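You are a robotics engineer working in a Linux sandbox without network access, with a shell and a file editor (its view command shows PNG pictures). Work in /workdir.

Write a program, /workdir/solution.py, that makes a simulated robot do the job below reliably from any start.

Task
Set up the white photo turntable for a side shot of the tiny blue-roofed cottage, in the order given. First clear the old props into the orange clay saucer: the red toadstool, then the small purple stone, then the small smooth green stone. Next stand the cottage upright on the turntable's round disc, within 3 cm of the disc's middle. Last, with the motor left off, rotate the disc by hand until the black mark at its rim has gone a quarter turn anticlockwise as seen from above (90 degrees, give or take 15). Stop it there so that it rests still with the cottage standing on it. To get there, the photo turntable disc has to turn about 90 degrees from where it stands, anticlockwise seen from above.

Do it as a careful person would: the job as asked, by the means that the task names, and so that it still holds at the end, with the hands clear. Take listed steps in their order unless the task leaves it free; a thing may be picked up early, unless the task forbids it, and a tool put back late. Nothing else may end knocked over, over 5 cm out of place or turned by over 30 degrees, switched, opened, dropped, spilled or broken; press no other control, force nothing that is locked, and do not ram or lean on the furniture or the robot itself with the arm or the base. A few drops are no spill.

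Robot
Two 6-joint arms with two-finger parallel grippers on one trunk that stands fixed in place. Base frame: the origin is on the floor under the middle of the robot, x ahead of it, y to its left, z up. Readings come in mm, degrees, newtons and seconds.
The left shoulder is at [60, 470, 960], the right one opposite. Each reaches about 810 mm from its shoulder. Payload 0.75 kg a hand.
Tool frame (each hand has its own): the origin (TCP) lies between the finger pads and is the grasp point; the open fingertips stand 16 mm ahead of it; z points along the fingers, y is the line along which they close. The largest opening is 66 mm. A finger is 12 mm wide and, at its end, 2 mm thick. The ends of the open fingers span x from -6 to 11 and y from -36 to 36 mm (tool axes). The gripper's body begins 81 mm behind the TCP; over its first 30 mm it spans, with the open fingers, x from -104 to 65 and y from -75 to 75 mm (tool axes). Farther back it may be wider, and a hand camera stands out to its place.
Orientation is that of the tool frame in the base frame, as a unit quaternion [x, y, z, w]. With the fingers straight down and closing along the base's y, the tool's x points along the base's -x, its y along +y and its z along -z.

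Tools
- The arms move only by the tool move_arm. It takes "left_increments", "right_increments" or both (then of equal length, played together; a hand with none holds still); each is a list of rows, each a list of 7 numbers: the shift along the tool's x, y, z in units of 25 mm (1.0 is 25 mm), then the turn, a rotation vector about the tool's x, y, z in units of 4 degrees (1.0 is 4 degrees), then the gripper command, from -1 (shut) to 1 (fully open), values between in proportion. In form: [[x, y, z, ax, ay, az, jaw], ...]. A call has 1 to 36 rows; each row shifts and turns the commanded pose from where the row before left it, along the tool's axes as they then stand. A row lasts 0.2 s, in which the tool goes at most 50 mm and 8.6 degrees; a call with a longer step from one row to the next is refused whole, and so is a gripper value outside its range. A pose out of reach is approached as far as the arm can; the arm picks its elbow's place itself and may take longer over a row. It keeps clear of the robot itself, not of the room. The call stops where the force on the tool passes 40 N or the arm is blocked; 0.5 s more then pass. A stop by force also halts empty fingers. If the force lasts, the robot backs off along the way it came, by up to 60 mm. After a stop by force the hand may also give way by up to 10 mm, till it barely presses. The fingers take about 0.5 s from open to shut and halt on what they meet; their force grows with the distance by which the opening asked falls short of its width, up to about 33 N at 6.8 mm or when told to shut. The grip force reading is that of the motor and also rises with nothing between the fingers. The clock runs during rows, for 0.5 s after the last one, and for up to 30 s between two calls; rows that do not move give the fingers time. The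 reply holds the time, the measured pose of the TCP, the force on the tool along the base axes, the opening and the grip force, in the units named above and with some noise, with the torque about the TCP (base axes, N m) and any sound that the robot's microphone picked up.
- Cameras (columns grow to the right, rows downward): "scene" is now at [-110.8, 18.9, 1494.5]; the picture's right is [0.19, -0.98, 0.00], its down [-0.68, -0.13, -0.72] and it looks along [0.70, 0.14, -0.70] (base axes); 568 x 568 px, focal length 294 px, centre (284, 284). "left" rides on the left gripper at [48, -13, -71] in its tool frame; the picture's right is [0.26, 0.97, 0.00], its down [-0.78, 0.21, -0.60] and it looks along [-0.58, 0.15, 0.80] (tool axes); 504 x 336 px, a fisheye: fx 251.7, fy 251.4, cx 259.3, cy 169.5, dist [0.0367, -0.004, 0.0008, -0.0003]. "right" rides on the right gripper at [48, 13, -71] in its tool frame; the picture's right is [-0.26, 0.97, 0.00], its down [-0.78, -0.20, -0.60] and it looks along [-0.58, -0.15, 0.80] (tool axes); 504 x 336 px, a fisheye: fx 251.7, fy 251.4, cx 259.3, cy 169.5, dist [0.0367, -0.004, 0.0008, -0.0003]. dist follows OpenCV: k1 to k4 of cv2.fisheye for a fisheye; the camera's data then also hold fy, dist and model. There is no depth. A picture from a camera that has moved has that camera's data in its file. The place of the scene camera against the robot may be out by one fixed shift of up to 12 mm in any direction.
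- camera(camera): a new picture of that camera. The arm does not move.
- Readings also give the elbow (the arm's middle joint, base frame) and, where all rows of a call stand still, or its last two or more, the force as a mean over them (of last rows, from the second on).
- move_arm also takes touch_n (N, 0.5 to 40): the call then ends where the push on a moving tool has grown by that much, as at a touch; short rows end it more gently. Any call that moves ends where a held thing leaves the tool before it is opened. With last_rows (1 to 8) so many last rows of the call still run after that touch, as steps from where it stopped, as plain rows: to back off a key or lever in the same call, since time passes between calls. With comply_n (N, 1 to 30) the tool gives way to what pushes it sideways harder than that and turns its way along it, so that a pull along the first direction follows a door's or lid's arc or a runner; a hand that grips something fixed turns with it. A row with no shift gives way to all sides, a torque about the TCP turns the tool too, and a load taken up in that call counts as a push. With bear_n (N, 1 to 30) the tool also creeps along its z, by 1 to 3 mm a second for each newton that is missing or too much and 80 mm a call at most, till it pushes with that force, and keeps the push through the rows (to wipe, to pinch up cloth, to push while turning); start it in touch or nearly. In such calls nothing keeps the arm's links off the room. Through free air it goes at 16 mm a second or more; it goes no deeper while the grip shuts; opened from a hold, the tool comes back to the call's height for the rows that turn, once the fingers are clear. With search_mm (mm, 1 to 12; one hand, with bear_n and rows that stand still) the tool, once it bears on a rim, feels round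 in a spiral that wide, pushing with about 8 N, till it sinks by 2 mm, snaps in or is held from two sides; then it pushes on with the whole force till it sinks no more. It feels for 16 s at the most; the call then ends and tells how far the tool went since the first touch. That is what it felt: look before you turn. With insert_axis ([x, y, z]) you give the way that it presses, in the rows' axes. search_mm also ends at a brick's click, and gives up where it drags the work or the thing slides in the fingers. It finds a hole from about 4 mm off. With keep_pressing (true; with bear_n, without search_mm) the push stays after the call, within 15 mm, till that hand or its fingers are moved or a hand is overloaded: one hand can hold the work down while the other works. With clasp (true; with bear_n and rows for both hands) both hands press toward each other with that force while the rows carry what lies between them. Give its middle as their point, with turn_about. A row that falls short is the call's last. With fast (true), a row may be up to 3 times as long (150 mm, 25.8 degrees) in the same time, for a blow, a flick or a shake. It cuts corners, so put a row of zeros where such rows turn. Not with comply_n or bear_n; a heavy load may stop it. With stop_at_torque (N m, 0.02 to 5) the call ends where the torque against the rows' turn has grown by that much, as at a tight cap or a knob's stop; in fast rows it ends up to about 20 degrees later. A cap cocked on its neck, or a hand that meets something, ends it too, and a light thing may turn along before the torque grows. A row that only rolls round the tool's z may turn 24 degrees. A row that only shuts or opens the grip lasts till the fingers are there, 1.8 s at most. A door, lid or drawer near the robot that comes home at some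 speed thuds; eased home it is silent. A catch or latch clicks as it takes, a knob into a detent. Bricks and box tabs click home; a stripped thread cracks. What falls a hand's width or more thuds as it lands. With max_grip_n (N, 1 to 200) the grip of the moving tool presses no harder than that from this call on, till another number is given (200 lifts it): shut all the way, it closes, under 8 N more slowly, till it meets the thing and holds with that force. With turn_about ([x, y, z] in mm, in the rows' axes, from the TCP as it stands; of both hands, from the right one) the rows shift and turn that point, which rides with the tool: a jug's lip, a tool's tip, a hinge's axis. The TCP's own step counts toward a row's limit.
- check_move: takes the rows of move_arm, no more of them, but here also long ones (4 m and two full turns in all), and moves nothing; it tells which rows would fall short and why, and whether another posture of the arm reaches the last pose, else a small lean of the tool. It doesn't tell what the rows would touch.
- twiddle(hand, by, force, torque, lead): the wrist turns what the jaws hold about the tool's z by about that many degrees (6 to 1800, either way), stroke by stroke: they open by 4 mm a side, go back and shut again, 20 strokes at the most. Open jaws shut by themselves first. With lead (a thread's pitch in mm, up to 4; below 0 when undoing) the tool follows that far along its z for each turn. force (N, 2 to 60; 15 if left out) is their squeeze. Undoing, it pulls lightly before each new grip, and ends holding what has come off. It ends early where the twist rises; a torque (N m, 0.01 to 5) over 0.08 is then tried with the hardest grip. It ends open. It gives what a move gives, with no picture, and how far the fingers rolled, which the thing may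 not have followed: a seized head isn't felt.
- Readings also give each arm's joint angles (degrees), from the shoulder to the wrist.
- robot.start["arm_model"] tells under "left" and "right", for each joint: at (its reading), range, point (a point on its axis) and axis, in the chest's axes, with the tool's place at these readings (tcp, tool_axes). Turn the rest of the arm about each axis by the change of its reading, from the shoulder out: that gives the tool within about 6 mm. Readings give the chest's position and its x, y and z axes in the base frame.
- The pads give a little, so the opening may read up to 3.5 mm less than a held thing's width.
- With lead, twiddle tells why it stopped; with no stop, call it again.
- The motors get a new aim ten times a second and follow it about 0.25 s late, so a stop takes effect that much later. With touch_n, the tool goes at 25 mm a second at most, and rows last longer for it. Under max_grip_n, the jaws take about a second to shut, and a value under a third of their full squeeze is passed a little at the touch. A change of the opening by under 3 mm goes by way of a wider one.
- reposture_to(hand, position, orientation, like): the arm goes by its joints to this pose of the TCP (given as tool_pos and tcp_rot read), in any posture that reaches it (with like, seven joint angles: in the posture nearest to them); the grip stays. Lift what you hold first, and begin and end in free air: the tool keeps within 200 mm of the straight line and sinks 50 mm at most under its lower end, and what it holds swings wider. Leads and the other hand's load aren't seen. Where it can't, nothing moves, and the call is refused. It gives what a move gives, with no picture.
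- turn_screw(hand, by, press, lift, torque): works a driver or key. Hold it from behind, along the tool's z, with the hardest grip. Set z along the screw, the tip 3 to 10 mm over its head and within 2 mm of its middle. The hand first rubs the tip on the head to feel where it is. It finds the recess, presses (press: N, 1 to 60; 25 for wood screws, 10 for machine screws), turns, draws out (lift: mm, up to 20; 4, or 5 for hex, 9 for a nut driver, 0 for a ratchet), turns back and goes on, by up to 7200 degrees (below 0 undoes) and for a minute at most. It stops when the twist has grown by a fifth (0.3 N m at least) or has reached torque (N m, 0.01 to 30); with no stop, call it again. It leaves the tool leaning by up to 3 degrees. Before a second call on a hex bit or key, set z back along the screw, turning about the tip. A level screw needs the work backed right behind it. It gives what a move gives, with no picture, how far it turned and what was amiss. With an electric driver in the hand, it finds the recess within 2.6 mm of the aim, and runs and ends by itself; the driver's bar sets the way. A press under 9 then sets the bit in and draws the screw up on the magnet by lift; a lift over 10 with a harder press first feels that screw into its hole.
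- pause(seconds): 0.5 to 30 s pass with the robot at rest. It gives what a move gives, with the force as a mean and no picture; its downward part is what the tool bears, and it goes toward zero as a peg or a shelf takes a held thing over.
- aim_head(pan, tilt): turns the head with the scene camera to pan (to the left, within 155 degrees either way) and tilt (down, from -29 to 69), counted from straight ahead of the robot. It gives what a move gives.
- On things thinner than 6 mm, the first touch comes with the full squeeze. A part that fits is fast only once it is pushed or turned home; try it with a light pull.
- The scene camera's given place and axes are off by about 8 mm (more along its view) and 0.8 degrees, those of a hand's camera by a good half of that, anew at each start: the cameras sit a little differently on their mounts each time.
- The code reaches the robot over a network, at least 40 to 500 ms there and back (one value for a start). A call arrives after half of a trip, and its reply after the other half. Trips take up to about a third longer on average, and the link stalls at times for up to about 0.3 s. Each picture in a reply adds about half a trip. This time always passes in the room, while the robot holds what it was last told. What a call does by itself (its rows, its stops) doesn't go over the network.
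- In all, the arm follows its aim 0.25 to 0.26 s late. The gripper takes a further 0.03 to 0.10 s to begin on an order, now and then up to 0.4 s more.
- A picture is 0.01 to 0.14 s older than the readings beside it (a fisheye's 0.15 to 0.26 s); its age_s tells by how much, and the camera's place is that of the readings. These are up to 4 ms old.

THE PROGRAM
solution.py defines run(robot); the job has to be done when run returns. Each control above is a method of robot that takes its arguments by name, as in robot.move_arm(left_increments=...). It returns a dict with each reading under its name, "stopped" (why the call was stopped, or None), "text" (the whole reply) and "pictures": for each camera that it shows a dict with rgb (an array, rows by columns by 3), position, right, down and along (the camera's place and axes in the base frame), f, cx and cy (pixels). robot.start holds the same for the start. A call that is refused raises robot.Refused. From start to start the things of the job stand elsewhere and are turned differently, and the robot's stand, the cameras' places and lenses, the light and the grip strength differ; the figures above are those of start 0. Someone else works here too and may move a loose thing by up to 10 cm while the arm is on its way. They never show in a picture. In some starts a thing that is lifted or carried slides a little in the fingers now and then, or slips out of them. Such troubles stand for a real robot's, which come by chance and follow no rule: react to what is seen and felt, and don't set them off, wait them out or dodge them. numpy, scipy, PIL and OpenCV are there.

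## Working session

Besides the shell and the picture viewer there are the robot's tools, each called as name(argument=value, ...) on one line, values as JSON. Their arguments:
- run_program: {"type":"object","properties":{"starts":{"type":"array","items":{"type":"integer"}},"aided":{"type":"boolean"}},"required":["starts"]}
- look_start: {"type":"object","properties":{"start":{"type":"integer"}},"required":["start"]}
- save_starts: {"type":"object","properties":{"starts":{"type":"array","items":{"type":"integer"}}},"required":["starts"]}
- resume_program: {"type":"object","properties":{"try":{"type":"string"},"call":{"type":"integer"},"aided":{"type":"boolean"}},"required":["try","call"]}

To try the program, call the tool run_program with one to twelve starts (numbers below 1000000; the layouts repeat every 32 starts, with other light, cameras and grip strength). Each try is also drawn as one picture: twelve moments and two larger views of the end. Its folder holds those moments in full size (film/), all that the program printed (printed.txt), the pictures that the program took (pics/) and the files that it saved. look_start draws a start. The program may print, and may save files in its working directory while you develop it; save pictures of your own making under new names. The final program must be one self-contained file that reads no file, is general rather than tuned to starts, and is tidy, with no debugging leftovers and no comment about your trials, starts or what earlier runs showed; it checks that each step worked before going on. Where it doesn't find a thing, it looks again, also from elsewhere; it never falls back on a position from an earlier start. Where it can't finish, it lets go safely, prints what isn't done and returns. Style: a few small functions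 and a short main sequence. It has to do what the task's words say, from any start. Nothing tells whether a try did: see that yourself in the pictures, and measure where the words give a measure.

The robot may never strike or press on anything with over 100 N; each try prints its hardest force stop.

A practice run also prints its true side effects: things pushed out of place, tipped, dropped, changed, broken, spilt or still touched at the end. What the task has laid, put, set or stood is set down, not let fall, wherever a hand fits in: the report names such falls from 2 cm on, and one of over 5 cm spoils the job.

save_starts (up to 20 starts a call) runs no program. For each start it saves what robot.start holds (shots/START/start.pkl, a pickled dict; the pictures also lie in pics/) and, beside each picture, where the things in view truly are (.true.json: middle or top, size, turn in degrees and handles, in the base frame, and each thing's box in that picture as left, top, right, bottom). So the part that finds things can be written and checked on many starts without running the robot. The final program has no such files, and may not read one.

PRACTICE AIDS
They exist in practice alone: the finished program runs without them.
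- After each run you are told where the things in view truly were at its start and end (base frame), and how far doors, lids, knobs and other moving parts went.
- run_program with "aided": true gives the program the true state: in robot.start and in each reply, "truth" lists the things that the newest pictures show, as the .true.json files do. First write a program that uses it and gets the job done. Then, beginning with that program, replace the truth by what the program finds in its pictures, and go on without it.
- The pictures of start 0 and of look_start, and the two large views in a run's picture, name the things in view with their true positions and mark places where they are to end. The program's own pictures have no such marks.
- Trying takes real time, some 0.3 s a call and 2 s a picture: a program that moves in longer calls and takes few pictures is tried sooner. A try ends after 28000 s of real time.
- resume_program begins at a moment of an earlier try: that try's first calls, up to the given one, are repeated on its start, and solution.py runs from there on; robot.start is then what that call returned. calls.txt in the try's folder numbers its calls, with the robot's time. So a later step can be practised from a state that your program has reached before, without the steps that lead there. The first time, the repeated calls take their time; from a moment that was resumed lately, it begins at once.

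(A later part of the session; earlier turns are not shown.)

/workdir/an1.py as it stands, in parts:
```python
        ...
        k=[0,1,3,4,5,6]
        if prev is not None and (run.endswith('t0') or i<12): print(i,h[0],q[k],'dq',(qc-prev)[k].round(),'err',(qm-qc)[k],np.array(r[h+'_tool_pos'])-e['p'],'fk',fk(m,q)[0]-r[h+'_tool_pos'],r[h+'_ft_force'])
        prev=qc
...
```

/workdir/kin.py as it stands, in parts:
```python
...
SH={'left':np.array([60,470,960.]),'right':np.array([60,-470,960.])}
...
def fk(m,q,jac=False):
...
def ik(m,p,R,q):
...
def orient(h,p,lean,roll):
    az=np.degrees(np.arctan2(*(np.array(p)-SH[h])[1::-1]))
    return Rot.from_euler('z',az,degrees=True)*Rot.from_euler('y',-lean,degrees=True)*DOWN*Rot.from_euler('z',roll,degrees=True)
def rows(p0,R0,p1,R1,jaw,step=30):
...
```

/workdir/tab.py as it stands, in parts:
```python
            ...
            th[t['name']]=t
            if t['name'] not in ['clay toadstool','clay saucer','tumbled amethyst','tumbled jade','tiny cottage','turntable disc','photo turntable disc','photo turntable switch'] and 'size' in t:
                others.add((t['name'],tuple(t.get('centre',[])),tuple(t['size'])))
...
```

View /workdir/v/a.png

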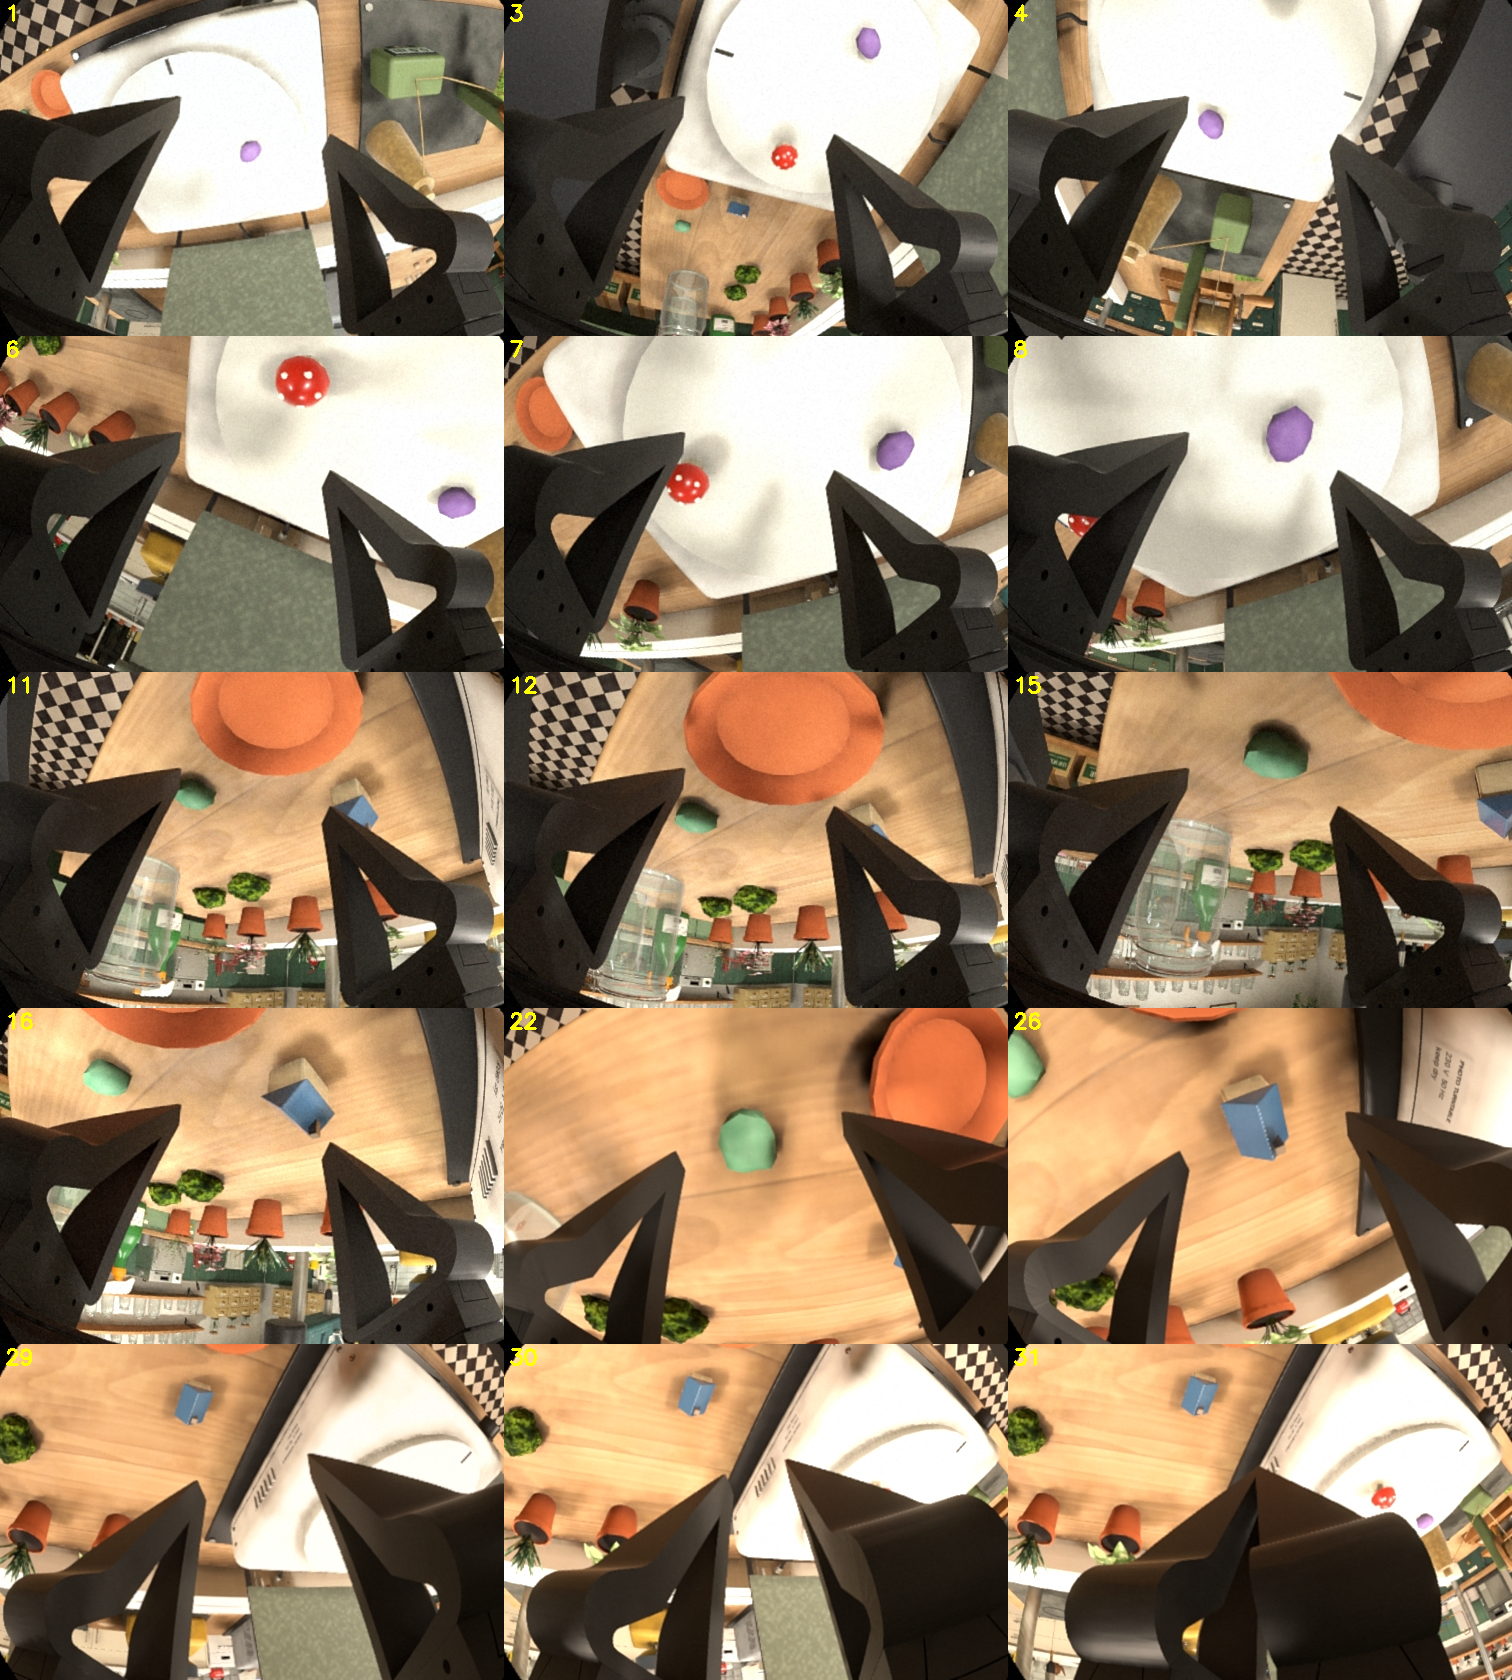

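View /workdir/v/b.png

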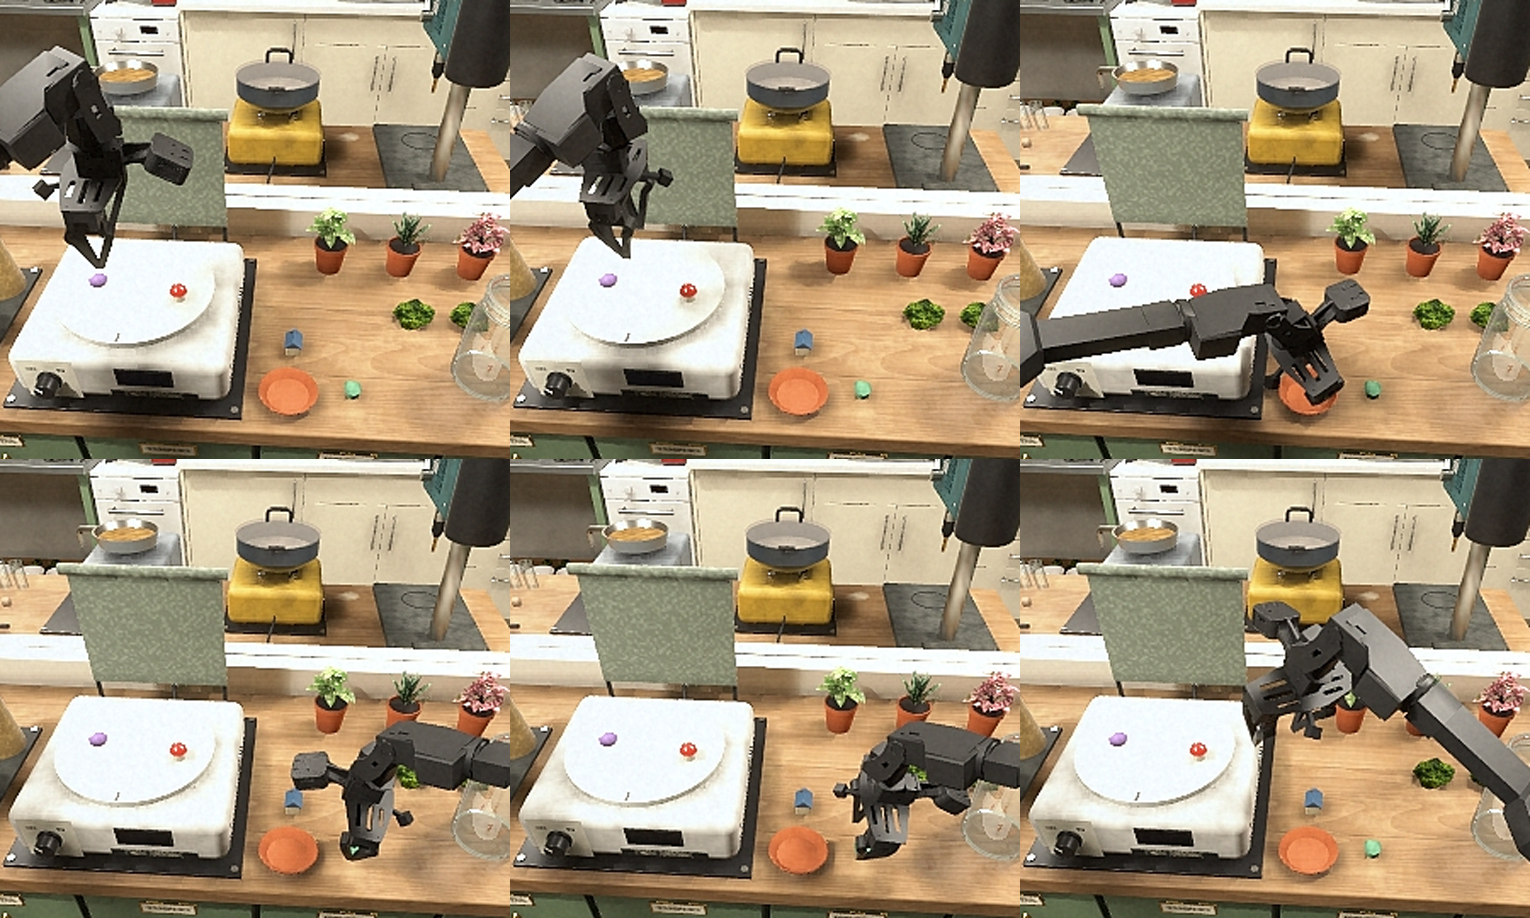

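```bash
cd /workdir; cat > cam.py <<'E'
import numpy as np,cv2
def axes(p): return np.array([p['right'],p['down'],p['along']])
def proj_c(p,v):
    v=np.atleast_2d(v)
    if 'dist' not in p: return v[:,:2]/v[:,2:]*p['f']+[p['cx'],p['cy']]
    r=np.hypot(v[:,0],v[:,1])+1e-9;t=np.arctan2(r,v[:,2]);k=p['dist']
    td=t*(1+k[0]*t**2+k[1]*t**4+k[2]*t**6+k[3]*t**8)
    return v[:,:2]*(td/r)[:,None]*[p['f'],p['fy']]+[p['cx'],p['cy']]
def proj(p,P): return proj_c(p,(np.atleast_2d(P)-p['position'])@axes(p).T)
def ray_c(p,uv):
    xy=(np.atleast_2d(uv)-[p['cx'],p['cy']])/[p['f'],p.get('fy',p['f'])]
    if 'dist' not in p:
        v=np.c_[xy,np.ones(len(xy))];return v/np.linalg.norm(v,axis=1)[:,None]
    td=np.linalg.norm(xy,axis=1)+1e-9;t=td.copy();k=p['dist']
    for i in range(8): t=td/(1+k[0]*t**2+k[1]*t**4+k[2]*t**6+k[3]*t**8)
    return np.c_[xy*(np.sin(t)/td)[:,None],np.cos(t)]
def plane(p,uv,z):
    d=ray_c(p,uv)@axes(p);return p['position']+d*((z-p['position'][2])/d[:,2])[:,None]
def ortho(p,x0,x1,y0,y1,z,s=1):
    X,Y=np.meshgrid(np.arange(x1,x0,-s),np.arange(y1,y0,-s),indexing='ij')
    uv=proj(p,np.c_[X.ravel(),Y.ravel(),np.full(X.size,z)]).reshape(*X.shape,2).astype(np.float32)
    return cv2.remap(p['rgb'],uv,None,cv2.INTER_CUBIC)
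E
cat > an2.py <<'E'
from kin import *
from cam import *
import pickle
from scipy.optimize import least_squares
np.set_printoptions(precision=1,suppress=True,linewidth=200)
T={'red':(464,146,1010),'pur':(491,279,997),'jade':(385,-129,889),'sau':(370,-28,897),'cot':(470,-35,908)}
def det(p):
    h,s,v=cv2.split(cv2.cvtColor(cv2.GaussianBlur(p['rgb'],(0,0),.8),cv2.COLOR_RGB2HSV).astype(int))
    M={'red':((h<5)|(h>174))&(s>130)&(v>90),'pur':(h>125)&(h<155)&(s>50)&(v>80),'jade':(h>42)&(h<85)&(s>50)&(s<160)&(v>60),'sau':(h>4)&(h<12)&(s>155)&(v>100),'cot':(h>98)&(h<120)&(s>50)&(v>60)}
    out={}
    for k,m in M.items():
        cs,_=cv2.findContours(m.astype(np.uint8),cv2.RETR_EXTERNAL,cv2.CHAIN_APPROX_NONE)
        for c in cs:
            if cv2.contourArea(c)<40: continue
            c=cv2.convexHull(c)[:,0].astype(float)
            if c.min()<2 or c[:,0].max()>501: continue
            mm=np.zeros(m.shape,np.uint8);cv2.fillPoly(mm,[c.astype(int)],1)
            if ((cv2.dilate(mm,np.ones((9,9)))>0)&(v<55)&(s<70)).sum()>8: continue
            q=plane(p,c,T[k][2]);mo=cv2.moments(q[:,:2].astype(np.float32))
            ctr=np.array([mo['m10']/mo['m00'],mo['m01']/mo['m00'],T[k][2]])
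            if np.linalg.norm(ctr-T[k])<40 and mo['m00']>(5500 if k=='sau' else 350): out[k]=(proj(p,ctr)[0],ctr-T[k],mo['m00'])
    return out
def sift(ps):
    S=cv2.SIFT_create(contrastThreshold=.02);F=[]
    med=np.max([p['rgb'].max(2) for p in ps],0); mask=cv2.erode((med>120).astype(np.uint8),np.ones((11,11)))
    for p in ps:
        k,d=S.detectAndCompute(cv2.cvtColor(p['rgb'],cv2.COLOR_RGB2GRAY),mask);F.append((np.array([x.pt for x in k]),d))
    out=[]
    for i in range(len(ps)):
        for j in range(i):
            ms=[a for a,b in cv2.BFMatcher().knnMatch(F[i][1],F[j][1],k=2) if a.distance<.7*b.distance]
            if len(ms)>10: out.append((i,j,ray_c(ps[i],F[i][0][[m.queryIdx for m in ms]]),ray_c(ps[j],F[j][0][[m.trainIdx for m in ms]])))
    return out
for run in ['005_start0','005_start32']:
  st,log=pickle.load(open(f'runs/{run}/log.pkl','rb'))
  for hand in ['left','right']:
    E=[(i,e) for i,e in enumerate(log) if e.get('h')==hand and i not in(18,29,30,31)]
    ps=[e['pic'] for i,e in E];D=[det(p) for p in ps];MM=sift(ps)
    def poses(x):
        x=x.reshape(-1,6)
        return [(p['position']+a[:3],axes(p)@Rot.from_rotvec(a[3:],degrees=True).as_matrix().T) for p,a in zip(ps,x)]
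    def res(x):
        P=poses(x);r=[]
        for p,d,(c,A) in zip(ps,D,P):
            for k in d: r.append(2*(proj_c(p,(T[k]-c)@A.T)[0]-d[k][0]))
        for i,j,a,b in MM:
            t=P[i][0]-P[j][0];a=a@P[i][1];b=b@P[j][1];n=np.cross(t,a);n2=np.cross(t,b)
            r.append(250*(n*b).sum(1)/np.sqrt((n*n).sum(1)+(n2*n2).sum(1)))
        r.append((x.reshape(-1,6)/[20,20,20,8,8,8]).ravel())
        return np.concatenate(r)
    x=np.zeros(6*len(ps))
    for fs in (8,2,.7): x=least_squares(res,x,loss='cauchy',f_scale=fs,max_nfev=25).x
    print(run,hand,np.median(np.abs(res(x))))
    for n,((i,e),a,d) in enumerate(zip(E,x.reshape(-1,6),D)):
        r=e['r'];tp=np.array(r[hand+'_tool_pos']);az=np.arctan2(*(tp-SH[hand])[1::-1]);Z=Rot.from_euler('z',-az)
        dt=a[:3]+Rot.from_rotvec(a[3:],degrees=True).apply(tp-e['pic']['position'])-(tp-e['pic']['position'])
        print(i,np.array(r[hand+'_joint angles'])[[1,3,5,6]].round(),'tcp err(rad,lat,z)',Z.apply(dt),'rot',Z.apply(a[3:]),len(d),sum(len(m[2]) for m in MM if n in m[:2]))
    pickle.dump({i:dict(p,position=c,right=A[0],down=A[1],along=A[2]) for (i,e),p,(c,A) in zip(E,ps,poses(x))},open(f'runs/{run}/{hand}_ba.pkl','wb'))
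E
time python3 an2.py
```

```text
005_start0 left 0.9000391766483001
1 [  4.  66. 110.   0.] tcp err(rad,lat,z) [ 26.1  -3.1 -29.2] rot [ -5.4 -12.3   0.9] 1 344
2 [ 17.  53. 111.  35.] tcp err(rad,lat,z) [  9.5 -20.6 -41.3] rot [  9.3 -15.    3.3] 2 205
3 [ 17.  52. 111. -50.] tcp err(rad,lat,z) [ -3.1 -10.4 -37.5] rot [ 11.2 -12.   -2. ] 5 264
4 [ 27.  40. 114. 120.] tcp err(rad,lat,z) [-134.5   94.2   70.5] rot [-43.9 -48.4  20.9] 1 117
5 [ 6. 81. 70.  0.] tcp err(rad,lat,z) [-8.9 -4.5 17.1] rot [ 6.  -5.5 -2.4] 4 206
6 [18. 69. 70. 39.] tcp err(rad,lat,z) [-13.6  -7.8  15.2] rot [ 6.9 -6.  -2.7] 2 164
7 [ 25.  56. 100.  -0.] tcp err(rad,lat,z) [ 0.3 -8.3 12.7] rot [ 7.3 -5.8 -1.3] 3 157
8 [ 17.  74.  83. -20.] tcp err(rad,lat,z) [16.6 -3.  -9.9] rot [11.  -8.   1.4] 1 72
9 [22. 52. 82. -0.] tcp err(rad,lat,z) [  2.5 -26.1  15.2] rot [ 7.3 -1.4  2.9] 3 852
10 [32. 48. 76. -0.] tcp err(rad,lat,z) [ 12.6 -15.5   1.2] rot [ 6.9 -1.   2.3] 2 645
11 [32. 64. 60.  0.] tcp err(rad,lat,z) [  6.5 -13.5   6.7] rot [ 7.4 -0.7  1.2] 2 695
12 [32. 70. 54. -0.] tcp err(rad,lat,z) [  6.1 -12.1   8.1] rot [ 7.3 -0.6  0.8] 1 620
13 [ 32.  67.  48. -60.] tcp err(rad,lat,z) [  7.8 -16.2   5.9] rot [ 7.  -0.1  0.8] 1 319
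14 [32. 67. 47. 60.] tcp err(rad,lat,z) [  4.6 -17.1   2.6] rot [ 7.8 -0.9  0.8] 2 141
15 [40. 62. 39. -0.] tcp err(rad,lat,z) [  6.3 -12.2   1.6] rot [ 6.9 -0.4  0.4] 1 405
16 [35. 66. 47. -0.] tcp err(rad,lat,z) [  1.6 -17.3  11. ] rot [ 7.2 -1.1  0.8] 1 331
17 [26. 45. 86. -0.] tcp err(rad,lat,z) [  0.9 -27.2  15.5] rot [ 7.4 -1.4  3.1] 3 777
005_start0 right 0.43167864393839933
19 [  9.  58. 114.   0.] tcp err(rad,lat,z) [  1.   13.9 -45.4] rot [-1.5 -4.6 -2.4] 1 57
20 [ 33.  34. 114.  40.] tcp err(rad,lat,z) [-2.6 -6.8  2.7] rot [ 5.4 -2.  -1.7] 3 93
21 [30. 63. 90. 40.] tcp err(rad,lat,z) [-1.9  0.9  3. ] rot [ 5.5 -2.7 -2.3] 2 92
22 [28. 77. 78. 40.] tcp err(rad,lat,z) [ 1.   5.4 -2.3] rot [ 1.3 -0.1  0.3] 1 0
23 [ 21.  88.  63. -40.] tcp err(rad,lat,z) [-6.5 11.3 19. ] rot [-5.5  4.2 -6.4] 2 11
24 [ 21.  89.  63. 130.] tcp err(rad,lat,z) [-3.2  2.2 -1.6] rot [ 3.   3.6 54.2] 1 11
25 [29. 63. 69.  0.] tcp err(rad,lat,z) [13.   5.3 -5.5] rot [ 3.5  1.1 -4.1] 1 106
26 [34. 63. 63. 45.] tcp err(rad,lat,z) [3.2 5.6 0.5] rot [-0.6 -1.3 -2.7] 1 44
27 [46. 17. 98. 11.] tcp err(rad,lat,z) [5.5 3.4 0.7] rot [ 2.5 -3.8 -1.8] 1 245
28 [48. 15. 91. 11.] tcp err(rad,lat,z) [  4.1   4.1 -15.1] rot [ 2.6 -1.3 -1.6] 0 199
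005_start32 left 2.0935399305254627
1 [  4.  66. 110.   0.] tcp err(rad,lat,z) [ 36.8 -35.8 -27.7] rot [-1.5 -5.9  3.1] 0 273
2 [ 17.  53. 111.  35.] tcp err(rad,lat,z) [-16.3  16.4  -9.9] rot [ 1.5 -6.9 -0.2] 1 215
3 [ 17.  52. 111. -50.] tcp err(rad,lat,z) [-13.5 -23.7 -17.4] rot [ 7.8 -7.5  0.9] 4 211
4 [ 26.  42. 113. 120.] tcp err(rad,lat,z) [-68.4  -1.2  13. ] rot [  0.8 -24.6 -16.8] 1 169
5 [ 6. 81. 70. -0.] tcp err(rad,lat,z) [ 10.3 -10.5 -10.3] rot [ 3.7 -4.5 -0.8] 4 120
6 [17. 70. 69. 40.] tcp err(rad,lat,z) [-1.1  2.3 -0.5] rot [ 0.1 -5.6 -2.7] 2 67
7 [ 25.  56. 100.  -0.] tcp err(rad,lat,z) [ 11.5 -13.6  -9.8] rot [ 7.7 -0.8  4.7] 3 82
8 [ 17.  74.  82. -20.] tcp err(rad,lat,z) [  7.   -4.  -16.8] rot [ -5.2 -11.8 -13.5] 1 80
9 [22. 52. 82. -0.] tcp err(rad,lat,z) [ 20.1 -21.8   4. ] rot [5.2 2.9 3.4] 3 714
10 [32. 48. 77.  0.] tcp err(rad,lat,z) [21.3 -8.3 -0.6] rot [2.  0.8 4.5] 2 511
11 [32. 64. 60. -0.] tcp err(rad,lat,z) [  0.1 -15.1  -9.3] rot [ 1.  -3.8  3.5] 1 641
12 [32. 70. 54. -0.] tcp err(rad,lat,z) [ -1.4 -18.1  -5.3] rot [ 0.9 -4.2  3.2] 1 578
13 [ 32.  67.  48. -60.] tcp err(rad,lat,z) [ -1.  -55.4 -12.2] rot [26.2  3.9  7.1] 1 255
14 [32. 67. 47. 59.] tcp err(rad,lat,z) [ 29.   -3.1 -23.4] rot [ 2.4 -5.9  3.5] 2 88
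15 [41. 62. 40.  0.] tcp err(rad,lat,z) [  5.9 -19.2  -7. ] rot [ 3.  -6.1  5. ] 1 305
16 [34. 66. 47. -0.] tcp err(rad,lat,z) [ -1.3 -12.4 -10.3] rot [ 2.4 -4.7  0.9] 1 239
17 [26. 45. 87.  0.] tcp err(rad,lat,z) [ 24.3 -24.2   6.2] rot [5.2 3.1 3.8] 3 606
005_start32 right 1.9516314070513756
19 [ 10.  57. 114.   0.] tcp err(rad,lat,z) [  4.9 -34.9 -60.1] rot [ 9.8 -8.3  0.4] 2 92
20 [ 34.  33. 114.  40.] tcp err(rad,lat,z) [ 3.3  9.1 12.4] rot [ 1.1 -0.6 -2.6] 2 152
21 [30. 63. 90. 40.] tcp err(rad,lat,z) [-1.3  3.9  0.7] rot [ 2.6 -2.4 -2.8] 2 145
22 [27. 78. 77. 40.] tcp err(rad,lat,z) [ 9.6 -6.8  6.9] rot [-1.5 -1.2  0.1] 1 111
23 [ 21.  88.  63. -40.] tcp err(rad,lat,z) [-0.5  8.4 -1.9] rot [-4.3 -2.3 -3.5] 2 72
24 [ 21.  89.  63. 130.] tcp err(rad,lat,z) [  0.1  16.9 -10.6] rot [-35.3  -6.1   1.4] 1 75
25 [29. 63. 69.  0.] tcp err(rad,lat,z) [ 1.9  0.  10.4] rot [ 5.8 -1.5 -2.5] 1 110
26 [34. 63. 63. 45.] tcp err(rad,lat,z) [ 7.7 12.4 17. ] rot [ 3.   1.6 -3.6] 0 63
27 [ 47.  15. 100.  10.] tcp err(rad,lat,z) [-8.2  5.7 13.9] rot [ 2.9 -6.9 -1.3] 1 161
28 [50. 11. 89. 10.] tcp err(rad,lat,z) [ -3.4   8.6 -21.2] rot [ 4.4  3.3 -0.8] 0 177
real	1m14.840s
user	1m41.321s
sys	0m0.518s
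```

```bash
cd /workdir; cat > an3.py <<'E'
exec(open('an2.py').read().split("def sift")[0])
for run in ['005_start0','005_start32']:
  st,log=pickle.load(open(f'runs/{run}/log.pkl','rb'))
  for hand in ['left','right']:
    E=[(i,e) for i,e in enumerate(log) if e.get('h')==hand and i not in(18,29,30,31)]
    D=[det(e['pic']) for i,e in E];m=st['arm_model'][hand]
    Q=[ik(m,np.array(e['r'][hand+'_tool_pos']),Rot.from_quat(e['r'][hand+'_tcp_rot']),e['r'][hand+'_joint angles']) for i,e in E]
    def poses(x):
        out=[]
        for (i,e),q in zip(E,Q):
            p0,R0,J,ax,pt=fk(m,q,True)
            g1=np.linalg.norm((pt[5]-pt[1])[:2])/500
            dq=np.array([x[0],x[1]+x[12]*g1,0,x[2],x[3],x[4]+x[13]*np.hypot(*R0.as_matrix()[:2,2]),x[5]])
            p1,R1=fk(m,q+dq);p=e['pic']
            c=p1+R1.apply(R0.inv().apply(p['position']-p0)+x[6:9])
            Rr=R1*Rot.from_rotvec(x[9:12],degrees=True)*R0.inv()
            out.append((c,axes(p)@Rr.as_matrix().T,p1-p0,(R1*R0.inv()).as_rotvec(degrees=True)))
        return out
    def res(x):
        r=[]
        for (i,e),d,(c,A,_,_) in zip(E,D,poses(x)):
            for k in d: r.append(proj_c(e['pic'],(T[k]-c)@A.T)[0]-d[k][0])
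        r.append(2*x/[3,3,3,3,3,3,3,3,3,.4,.4,.4,2,2])
        return np.concatenate(r)
    x=least_squares(res,np.zeros(14),loss='soft_l1',f_scale=3).x
    print(run,hand,x,'raw',np.abs(res(0*x)).mean(),'fit',np.abs(res(x)).mean())
    if run.endswith('t0') or hand=='left':
      for (i,e),d,(c,A,dp,dr) in zip(E,D,poses(x)):
        print(i,dp,dr,{k:(str(v[1][:2].round()),str((proj_c(e['pic'],(T[k]-c)@A.T)[0]-v[0]).round())) for k,v in d.items()})
E
time python3 an3.py | tr -d "'" | tr -s ' '
```

```text
005_start0 left [ 1.6 -3.7 1.2 -3.4 -2.4 2.2 1.4 -0.9 -3.3 -0.7 -0.2 -0. 2.8 0.7] raw 7.902058940903676 fit 1.7598903372777381
1 [1.3 0.8 5. ] [ 1.4 -4.1 1.7] {sau: ([-32. -19.], [ 2. -0.])}
2 [ 1.7 -1.8 4.3] [ 1. -4. 1.7] {pur: ([-17. -10.], [ 1. -1.]), cot: ([-29. 4.], [-4. 1.])}
3 [ 1.7 -1.9 4.2] [ 1. -4. 1.7] {red: ([-19. 6.], [0. 2.]), pur: ([-16. -5.], [-2. -1.]), jade: ([-35. -8.], [ 1. -2.]), sau: ([-30. -6.], [ 1. -2.]), cot: ([-31. 6.], [0. 1.])}
4 [ 2.1 -3.5 3.4] [ 1.3 -3.7 1.8] {pur: ([-5. -7.], [3. 2.])}
5 [-0.8 -1.7 7.8] [ 0.7 -3.5 0.5] {red: ([-9. 9.], [-4. 1.]), pur: ([-11. -4.], [-2. -3.]), jade: ([-14. -9.], [ 0. -2.]), cot: ([-14. 9.], [-3. 0.])}
6 [-1.2 -3.6 6.5] [ 0.6 -3.3 0.5] {red: ([-4. 3.], [-1. -1.]), pur: ([ -4. -11.], [ 3. -2.])}
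7 [ 2.2 -3.2 2.7] [ 1.4 -3.8 1.1] {red: ([-10. 8.], [-4. 5.]), pur: ([-11. -7.], [ 2. -1.]), sau: ([-20. -12.], [ 2. -1.])}
8 [ 1.7 -2.3 4.7] [ 1.7 -3.5 0.5] {pur: ([-7. 2.], [-2. -1.])}
9 [-1.5 -3.3 6.3] [-0.2 -3.2 1.2] {red: ([-13. -4.], [1. 2.]), jade: ([-18. 6.], [ 1. -1.]), cot: ([-19. 11.], [-3. 2.])}
10 [-2.6 -4.9 4.4] [-0.3 -3.1 0.9] {jade: ([-12. 9.], [1. 1.]), cot: ([-20. 9.], [-1. 5.])}
11 [-4. -5.3 4.2] [-0.3 -3.1 -0.1] {jade: ([-5. 12.], [ 2. -1.]), cot: ([-23. 17.], [-6. 8.])}
12 [-4.8 -5.5 4.6] [-0.4 -3. -0.4] {jade: ([-3. 14.], [ 2. -2.])}
13 [-6.6 -5.6 5. ] [-0.4 -2.7 -0.4] {jade: ([ 1. 14.], [ 1. -2.])}
14 [-6.7 -5.6 5. ] [-0.4 -2.7 -0.4] {jade: ([1. 9.], [ 1. -1.]), cot: ([-14. 3.], [-1. 2.])}
15 [-9.1 -6.4 4.1] [-0.4 -2.4 -0.7] {jade: ([3. 9.], [ 3. -3.])}
16 [-6.1 -6.6 4.7] [-0.1 -2.8 -0.5] {jade: ([ 4. 10.], [ 1. -0.])}
17 [-1.2 -3.8 5.9] [-0.2 -3.2 1.4] {red: ([-12. -5.], [2. 2.]), jade: ([-18. 7.], [ 1. -1.]), cot: ([-19. 11.], [-3. 2.])}
005_start0 right [ 0. -0.6 1.6 1.5 -1.7 2.5 -0.1 1.4 0.4 -0.1 -0.1 0. -0.4 -2.2] raw 5.217040916832578 fit 1.0845725492522216
19 [-3.4 3.9 -1.4] [ 1.7 0.3 -1.9] {jade: ([ 3. -12.], [-0. 0.])}
20 [-3.1 4.4 1. ] [ 1.8 0.3 -1.9] {jade: ([ 8. -12.], [-1. -2.]), sau: ([ 2. -12.], [-1. -0.]), cot: ([-0. -8.], [-1. 1.])}
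21 [-4.2 3.6 0.5] [ 1.8 0.3 -2.5] {jade: ([ 7. -8.], [-0. -1.]), cot: ([-2. -5.], [1. 2.])}
22 [-4.5 3.1 0.3] [ 1.8 0.2 -2.9] {jade: ([ 5. -5.], [-0. 0.])}
23 [-4.1 2.8 0.5] [ 2.2 0.4 -2.9] {jade: ([ 6. -4.], [0. 0.]), sau: ([ 0. -11.], [-0. -0.])}
24 [-4.1 2.8 0.5] [ 2.2 0.4 -2.9] {jade: ([ 2. -4.], [ 1. -1.])}
25 [-2.5 4.9 2.8] [ 2.9 0.5 -2.4] {cot: ([ 3. -14.], [ 5. -1.])}
26 [-2.3 4.8 3.4] [ 2.9 0.4 -2.5] {cot: ([ 0. -6.], [-5. 0.])}
27 [-1.7 6.9 4.4] [ 2.8 0.6 -1.6] {cot: ([ -2. -19.], [2. 7.])}
28 [-1.5 7.4 5.6] [ 3.2 0.7 -1.5] {}
005_start32 left [ 1.3 -1.4 0.7 -3.3 -2.2 1.8 -0.7 -8.5 1.1 -0.7 -0. 0. 1.8 -1.5] raw 6.972659806172116 fit 1.8980362257239687
1 [ 6.6 -0.3 -2.6] [ 2. -2.9 1.5] {}
2 [ 6.3 -2.9 -4.2] [ 1.7 -3. 1.6] {cot: ([-25. -3.], [-4. 2.])}
3 [ 6.3 -2.9 -4.2] [ 1.7 -3. 1.6] {red: ([-8. -1.], [0. 2.]), pur: ([-4. -2.], [-2. -1.]), sau: ([-22. -26.], [ 1. -4.]), cot: ([-20. -11.], [1. 1.])}
4 [ 6.2 -3.6 -5.4] [ 1.9 -2.7 1.7] {pur: ([-12. -0.], [5. 1.])}
5 [ 5.7 -3.4 -0.6] [ 1. -3.1 0.4] {red: ([-6. 8.], [-2. 1.]), pur: ([-6. 8.], [-1. -3.]), jade: ([-18. -26.], [ 1. -3.]), cot: ([-11. -1.], [-2. -1.])}
6 [ 4.9 -5.1 -2.4] [ 0.9 -3. 0.4] {red: ([-8. 12.], [-0. 1.]), pur: ([-7. 10.], [ 2. -3.])}
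7 [ 5.6 -2.9 -6. ] [ 2. -2.9 0.9] {red: ([-1. 7.], [-5. 3.]), pur: ([-1. 7.], [ 1. -2.]), sau: ([-21. -28.], [ 4. -1.])}
8 [ 5.7 -1.8 -4.1] [ 2.1 -2.7 0.4] {pur: ([1. 7.], [-3. -0.])}
9 [ 4.5 -6.7 -2.7] [ 0.1 -3.1 1.1] {red: ([-7. 8.], [3. 2.]), jade: ([-16. 3.], [ 1. -1.]), cot: ([-14. 15.], [-3. 2.])}
10 [ 2.3 -7.6 -4.7] [-0.1 -3. 0.8] {jade: ([-8. 8.], [1. 1.]), cot: ([-9. 17.], [-4. 6.])}
11 [ 0.3 -6.9 -5. ] [-0.1 -3. -0.1] {jade: ([5. 3.], [ 1. -1.])}
12 [-0.6 -6.9 -4.6] [-0.2 -3. -0.5] {jade: ([8. 1.], [ 3. -2.])}
13 [-1.8 -7.9 -3.6] [-0.5 -2.9 -0.4] {jade: ([ 4. -3.], [ 1. -2.])}
14 [-1.8 -7.9 -3.6] [-0.5 -2.9 -0.4] {jade: ([-0. 15.], [ 1. -2.]), cot: ([-11. 15.], [-3. 2.])}
15 [-4.3 -8.4 -4.2] [-0.7 -2.7 -0.7] {jade: ([14. 7.], [ 0. -2.])}
16 [-1.1 -8.1 -4. ] [-0.1 -2.9 -0.5] {jade: ([3. 0.], [2. 2.])}
17 [ 4.6 -7. -3.3] [ 0.1 -3. 1.4] {red: ([-5. 8.], [3. 2.]), jade: ([-17. 3.], [ 1. -1.]), cot: ([-14. 14.], [-3. 2.])}
005_start32 right [ 0.1 -1.3 1.7 1.1 -1.9 2.8 0.8 1.1 1.3 -0.1 -0.2 0. 0.1 -2.9] raw 4.448619796879837 fit 0.996427281509636
real	0m4.282s
user	0m4.276s
sys	0m0.209s
```

```bash
cd /workdir; cat > an4.py <<'E'
from kin import *
from cam import *
import pickle
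np.set_printoptions(precision=1,suppress=True,linewidth=200)
ims=[]
def tool(p,r,h,P): return proj(p,Rot.from_quat(r[h+'_tcp_rot']).apply(P)+r[h+'_tool_pos'])
for run,i in [('005_start0',7),('005_start32',7),('005_start0',26),('005_start32',26),('005_start0',30),('005_start0',31)]:
    st,log=pickle.load(open(f'runs/{run}/log.pkl','rb'))
    e=log[i];p=e['pic'];h=e['h'];w=e['r'][h+'_gripper_width']/2
    im=cv2.resize((255*(p['rgb'][70:210,130:390,::-1]/255)**.6).astype(np.uint8),None,fx=2.5,fy=2.5,interpolation=cv2.INTER_CUBIC)
    for P in [(x,y,z) for x in (-6,0,6) for y in (-w,w) for z in (16,0)]+[(0,0,0),(0,0,16)]:
        u=(tool(p,e['r'],h,P)[0]-[130,70]+.5)*2.5-.5;cv2.circle(im,tuple(u.round().astype(int)),2,(0,0,255) if P[2] else (0,255,0),-1)
    ims.append(im);print(p['f'],p['cx'],p['cy'],w,Rot.from_quat(e['r'][h+'_tcp_rot']).inv().apply(p['position']-e['r'][h+'_tool_pos']))
cv2.imwrite('v/a.png',np.vstack([np.hstack(ims[i:i+2]) for i in range(0,6,2)]))
import json
acc={880:[],988:[]}
for s in range(32):
    d=pickle.load(open(f'shots/{s}/start.pkl','rb'))
    T={t['name']:t for t in json.load(open(f'shots/{s}/pics/000_scene.true.json'))['things']}
    if s in(7,11,19):
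        c=T['turntable disc']['top']
        for z in acc:
            im=ortho(d['pictures']['scene'],c[0]-220,c[0]+220,c[1]-220,c[1]+220,z)[:,:,::-1].copy()
            for k in range(20,440,50):
                for l in range(20,440,50): cv2.circle(im,(k,l),1,(255,0,0),-1)
            acc[z].append(im)
cv2.imwrite('v/b.png',np.vstack([np.hstack(a) for a in acc.values()]))
E
python3 an4.py
```

```text
251.7 259.3 169.5 32.95 [ 48.5 -11.3 -70.6]
251.7 259.3 169.5 33.0 [ 48.7 -13.1 -70.9]
251.7 259.3 169.5 32.95 [ 47.4  13.6 -70.8]
251.7 259.3 169.5 33.0 [ 48.4  13.2 -71.3]
251.7 259.3 169.5 11.5 [ 47.1  12.8 -70.9]
251.7 259.3 169.5 0.0 [ 47.1  12.9 -71.1]
```

View /workdir/v/a.png

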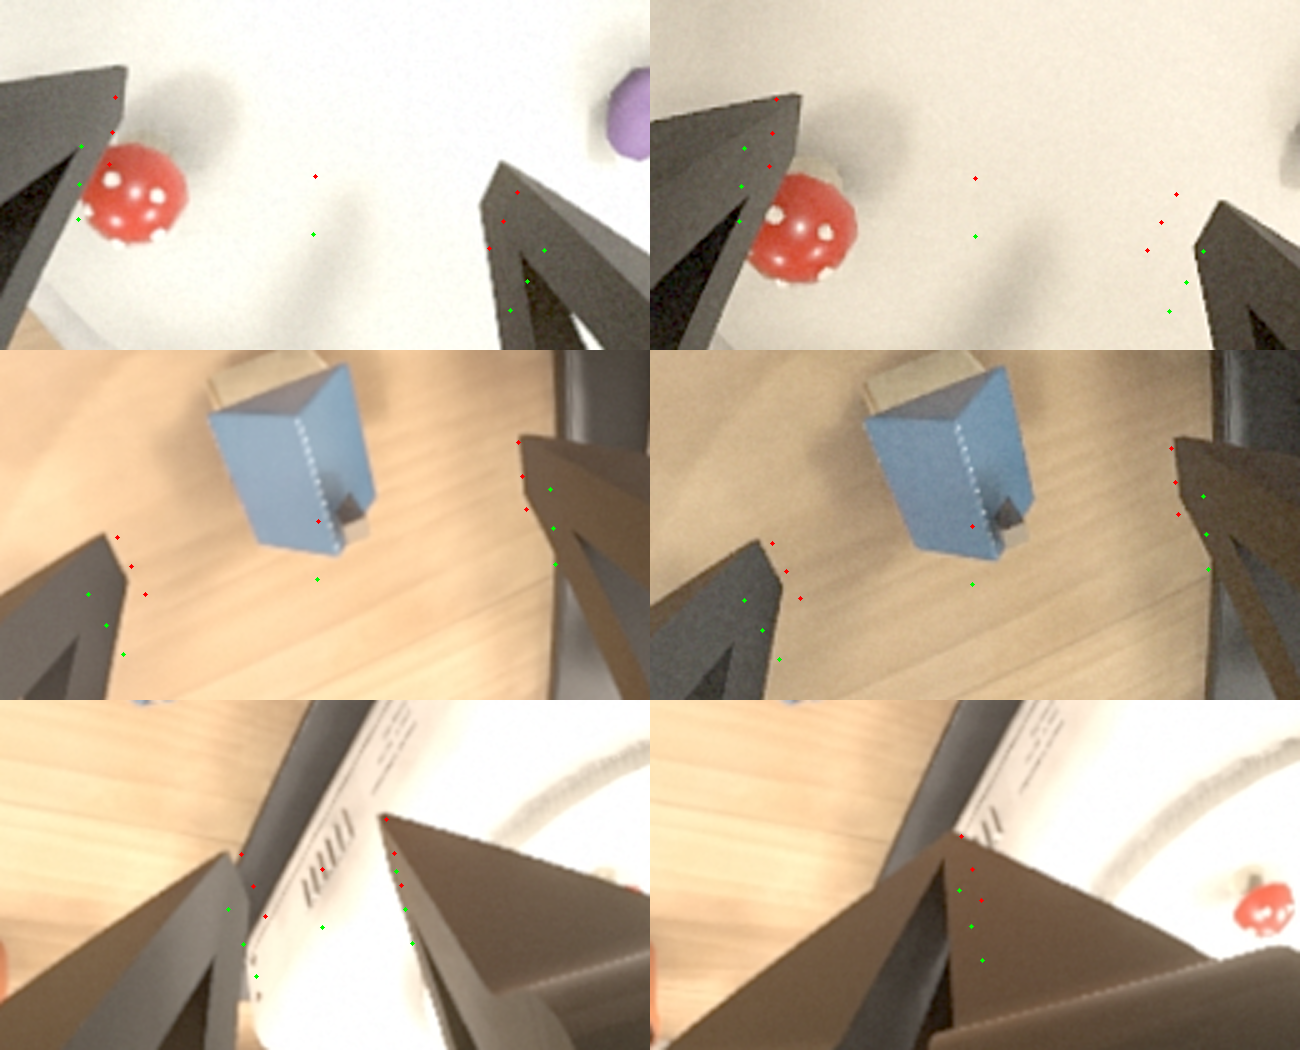

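View /workdir/v/b.png

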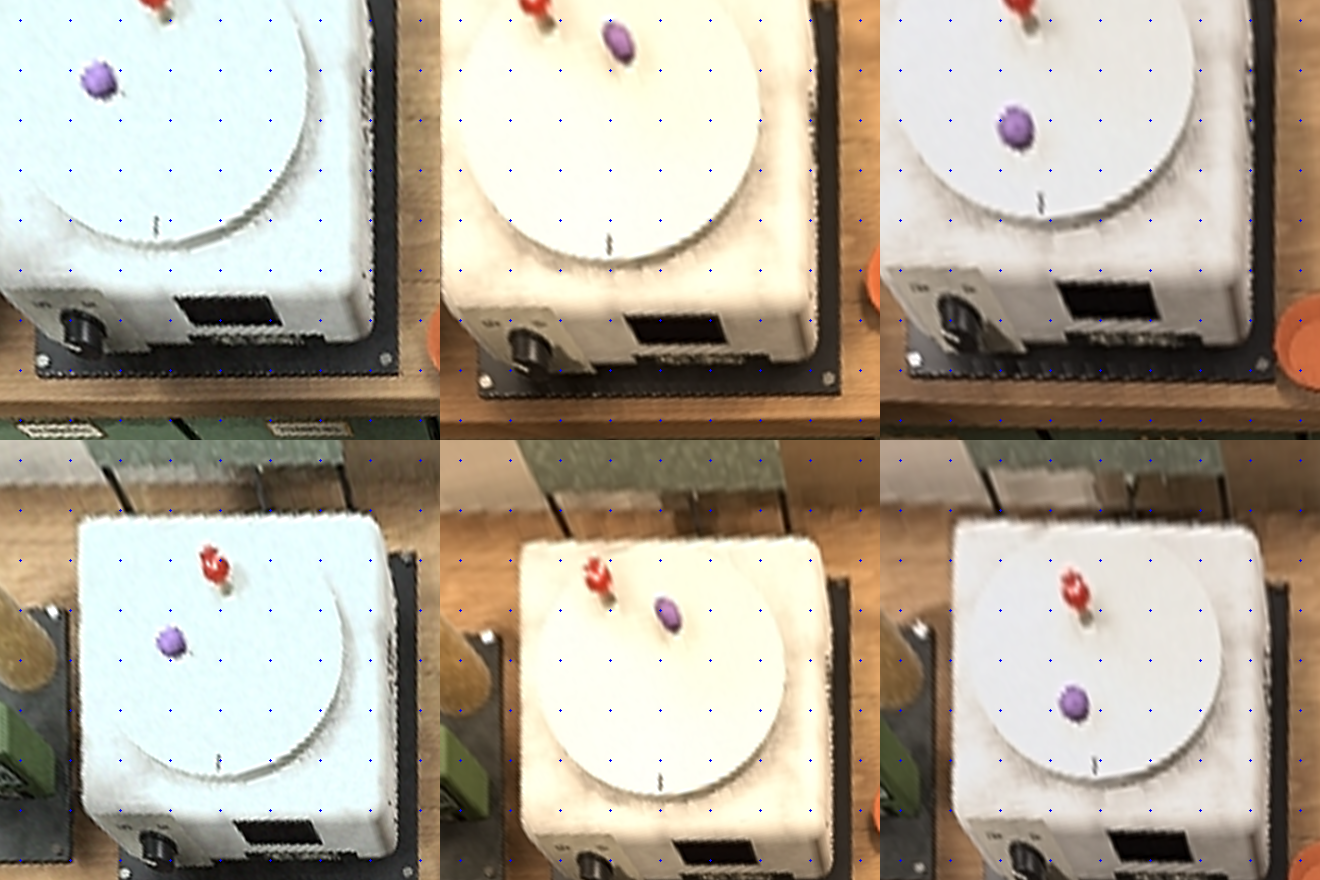

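```bash
cd /workdir; cat > solution.py <<'E'
import sys; sys.path.insert(0,'/workdir')
from kin import *
np.set_printoptions(precision=1,suppress=True,linewidth=200)
def run(robot):
    cmd={};h='left';m=robot.start['arm_model'][h];f=open('out.txt','w');S={}
    def go(tag,p,R,jaw=1,step=30,**kw):
        p=np.array(p,float)
        r=robot.move_arm(**{h+'_increments':rows(*cmd[h],p,R,jaw,step)},**kw); cmd[h]=(p,R)
        show(tag,r);return r
    def show(tag,r):
        p,R=cmd[h];S['r']=r
        q=np.array(r[h+'_joint angles']);qm=ik(m,np.array(r[h+'_tool_pos']),Rot.from_quat(r[h+'_tcp_rot']),q);qc=ik(m,p,R,q)
        J=fk(m,q,True)[2];tau=J[:3].T@r[h+'_ft_force']*180/np.pi/1000+J[3:].T@r[h+'_torque']
        print(tag,round(r['time'],1),p,np.array(r[h+'_tool_pos']),(qm-qc)[[1,3,5]],r[h+'_ft_force'],tau[[1,3,5]],[t['now'] for t in r['truth'] if t['name']=='photo turntable disc'],r['stopped'] or '',file=f,flush=True)
    def rep(p,R):
        p=np.array(p,float);r=robot.reposture_to(hand=h,position=list(p),orientation=list(R.as_quat())); cmd[h]=(p,R);show('rep',r)
    p=np.array([400,220,1060.]);R=orient(h,p,0,0);rep(p,R)
    go('dn',[400,220,1025],R,.4)
    for z in np.arange(1022,998,-2.): go('s',[400,220,z],R,.4)
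    go('up',[400,220,1060],R,.4)
    go('dn',[400,220,1025],R,.4)
    r=go('touch',[400,220,990],R,.4,1,touch_n=5)
    print([l for l in r['text'].split('\n') if not l.startswith(('left_','right_','chest'))],file=f)
    go('zero',[400,220,990],R,.4)
    go('up',[400,220,1050],R,.4)
    rep([400,220,1060],R)
    p=np.array([380,60,1140.]);R=orient(h,p,35,0);go('ov',p,R)
    p=np.array([330,-150,1100.]);R=orient(h,p,35,0);go('ov',p,R)
    go('dn',[330,-150,920],R,.4)
    for z in np.arange(914,888,-2.): go('s',[330,-150,z],R,.4)
    go('up',[330,-150,960],R,.4)
    go('dn',[330,-150,920],R,.4)
    go('touch',[330,-150,880],R,.4,1.2,touch_n=4)
    go('zero',[330,-150,880],R,.4)
    go('up',[330,-150,1100],R,.4)
    p=np.array([390,220,1140.]);R=orient(h,p,0,0);rep(p,R)
    go('dn',[390,220,1025],R,-1)
    go('touch',[390,220,990],R,-1,1,touch_n=5)
    for k in range(3):
        rr=[];p0=cmd[h][0]
        for a in np.radians(180+30*k+np.arange(1,11)*3):
            p1=np.array([490+100*np.cos(a),220+100*np.sin(a),990]);R1=orient(h,p1,0,0);rr+=rows(p0,R,p1,R1,-1);p0=p1;R=R1
        r=robot.move_arm(left_increments=rr,bear_n=4);cmd[h]=(p0,R);show('arc',r)
    print([l for l in r['text'].split('\n') if not l.startswith(('left_','right_','chest'))],file=f)
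    go('up',p0+[0,0,60],R,-1)
    show('p',robot.pause(seconds=2))
E
```

```text
(no output)
```

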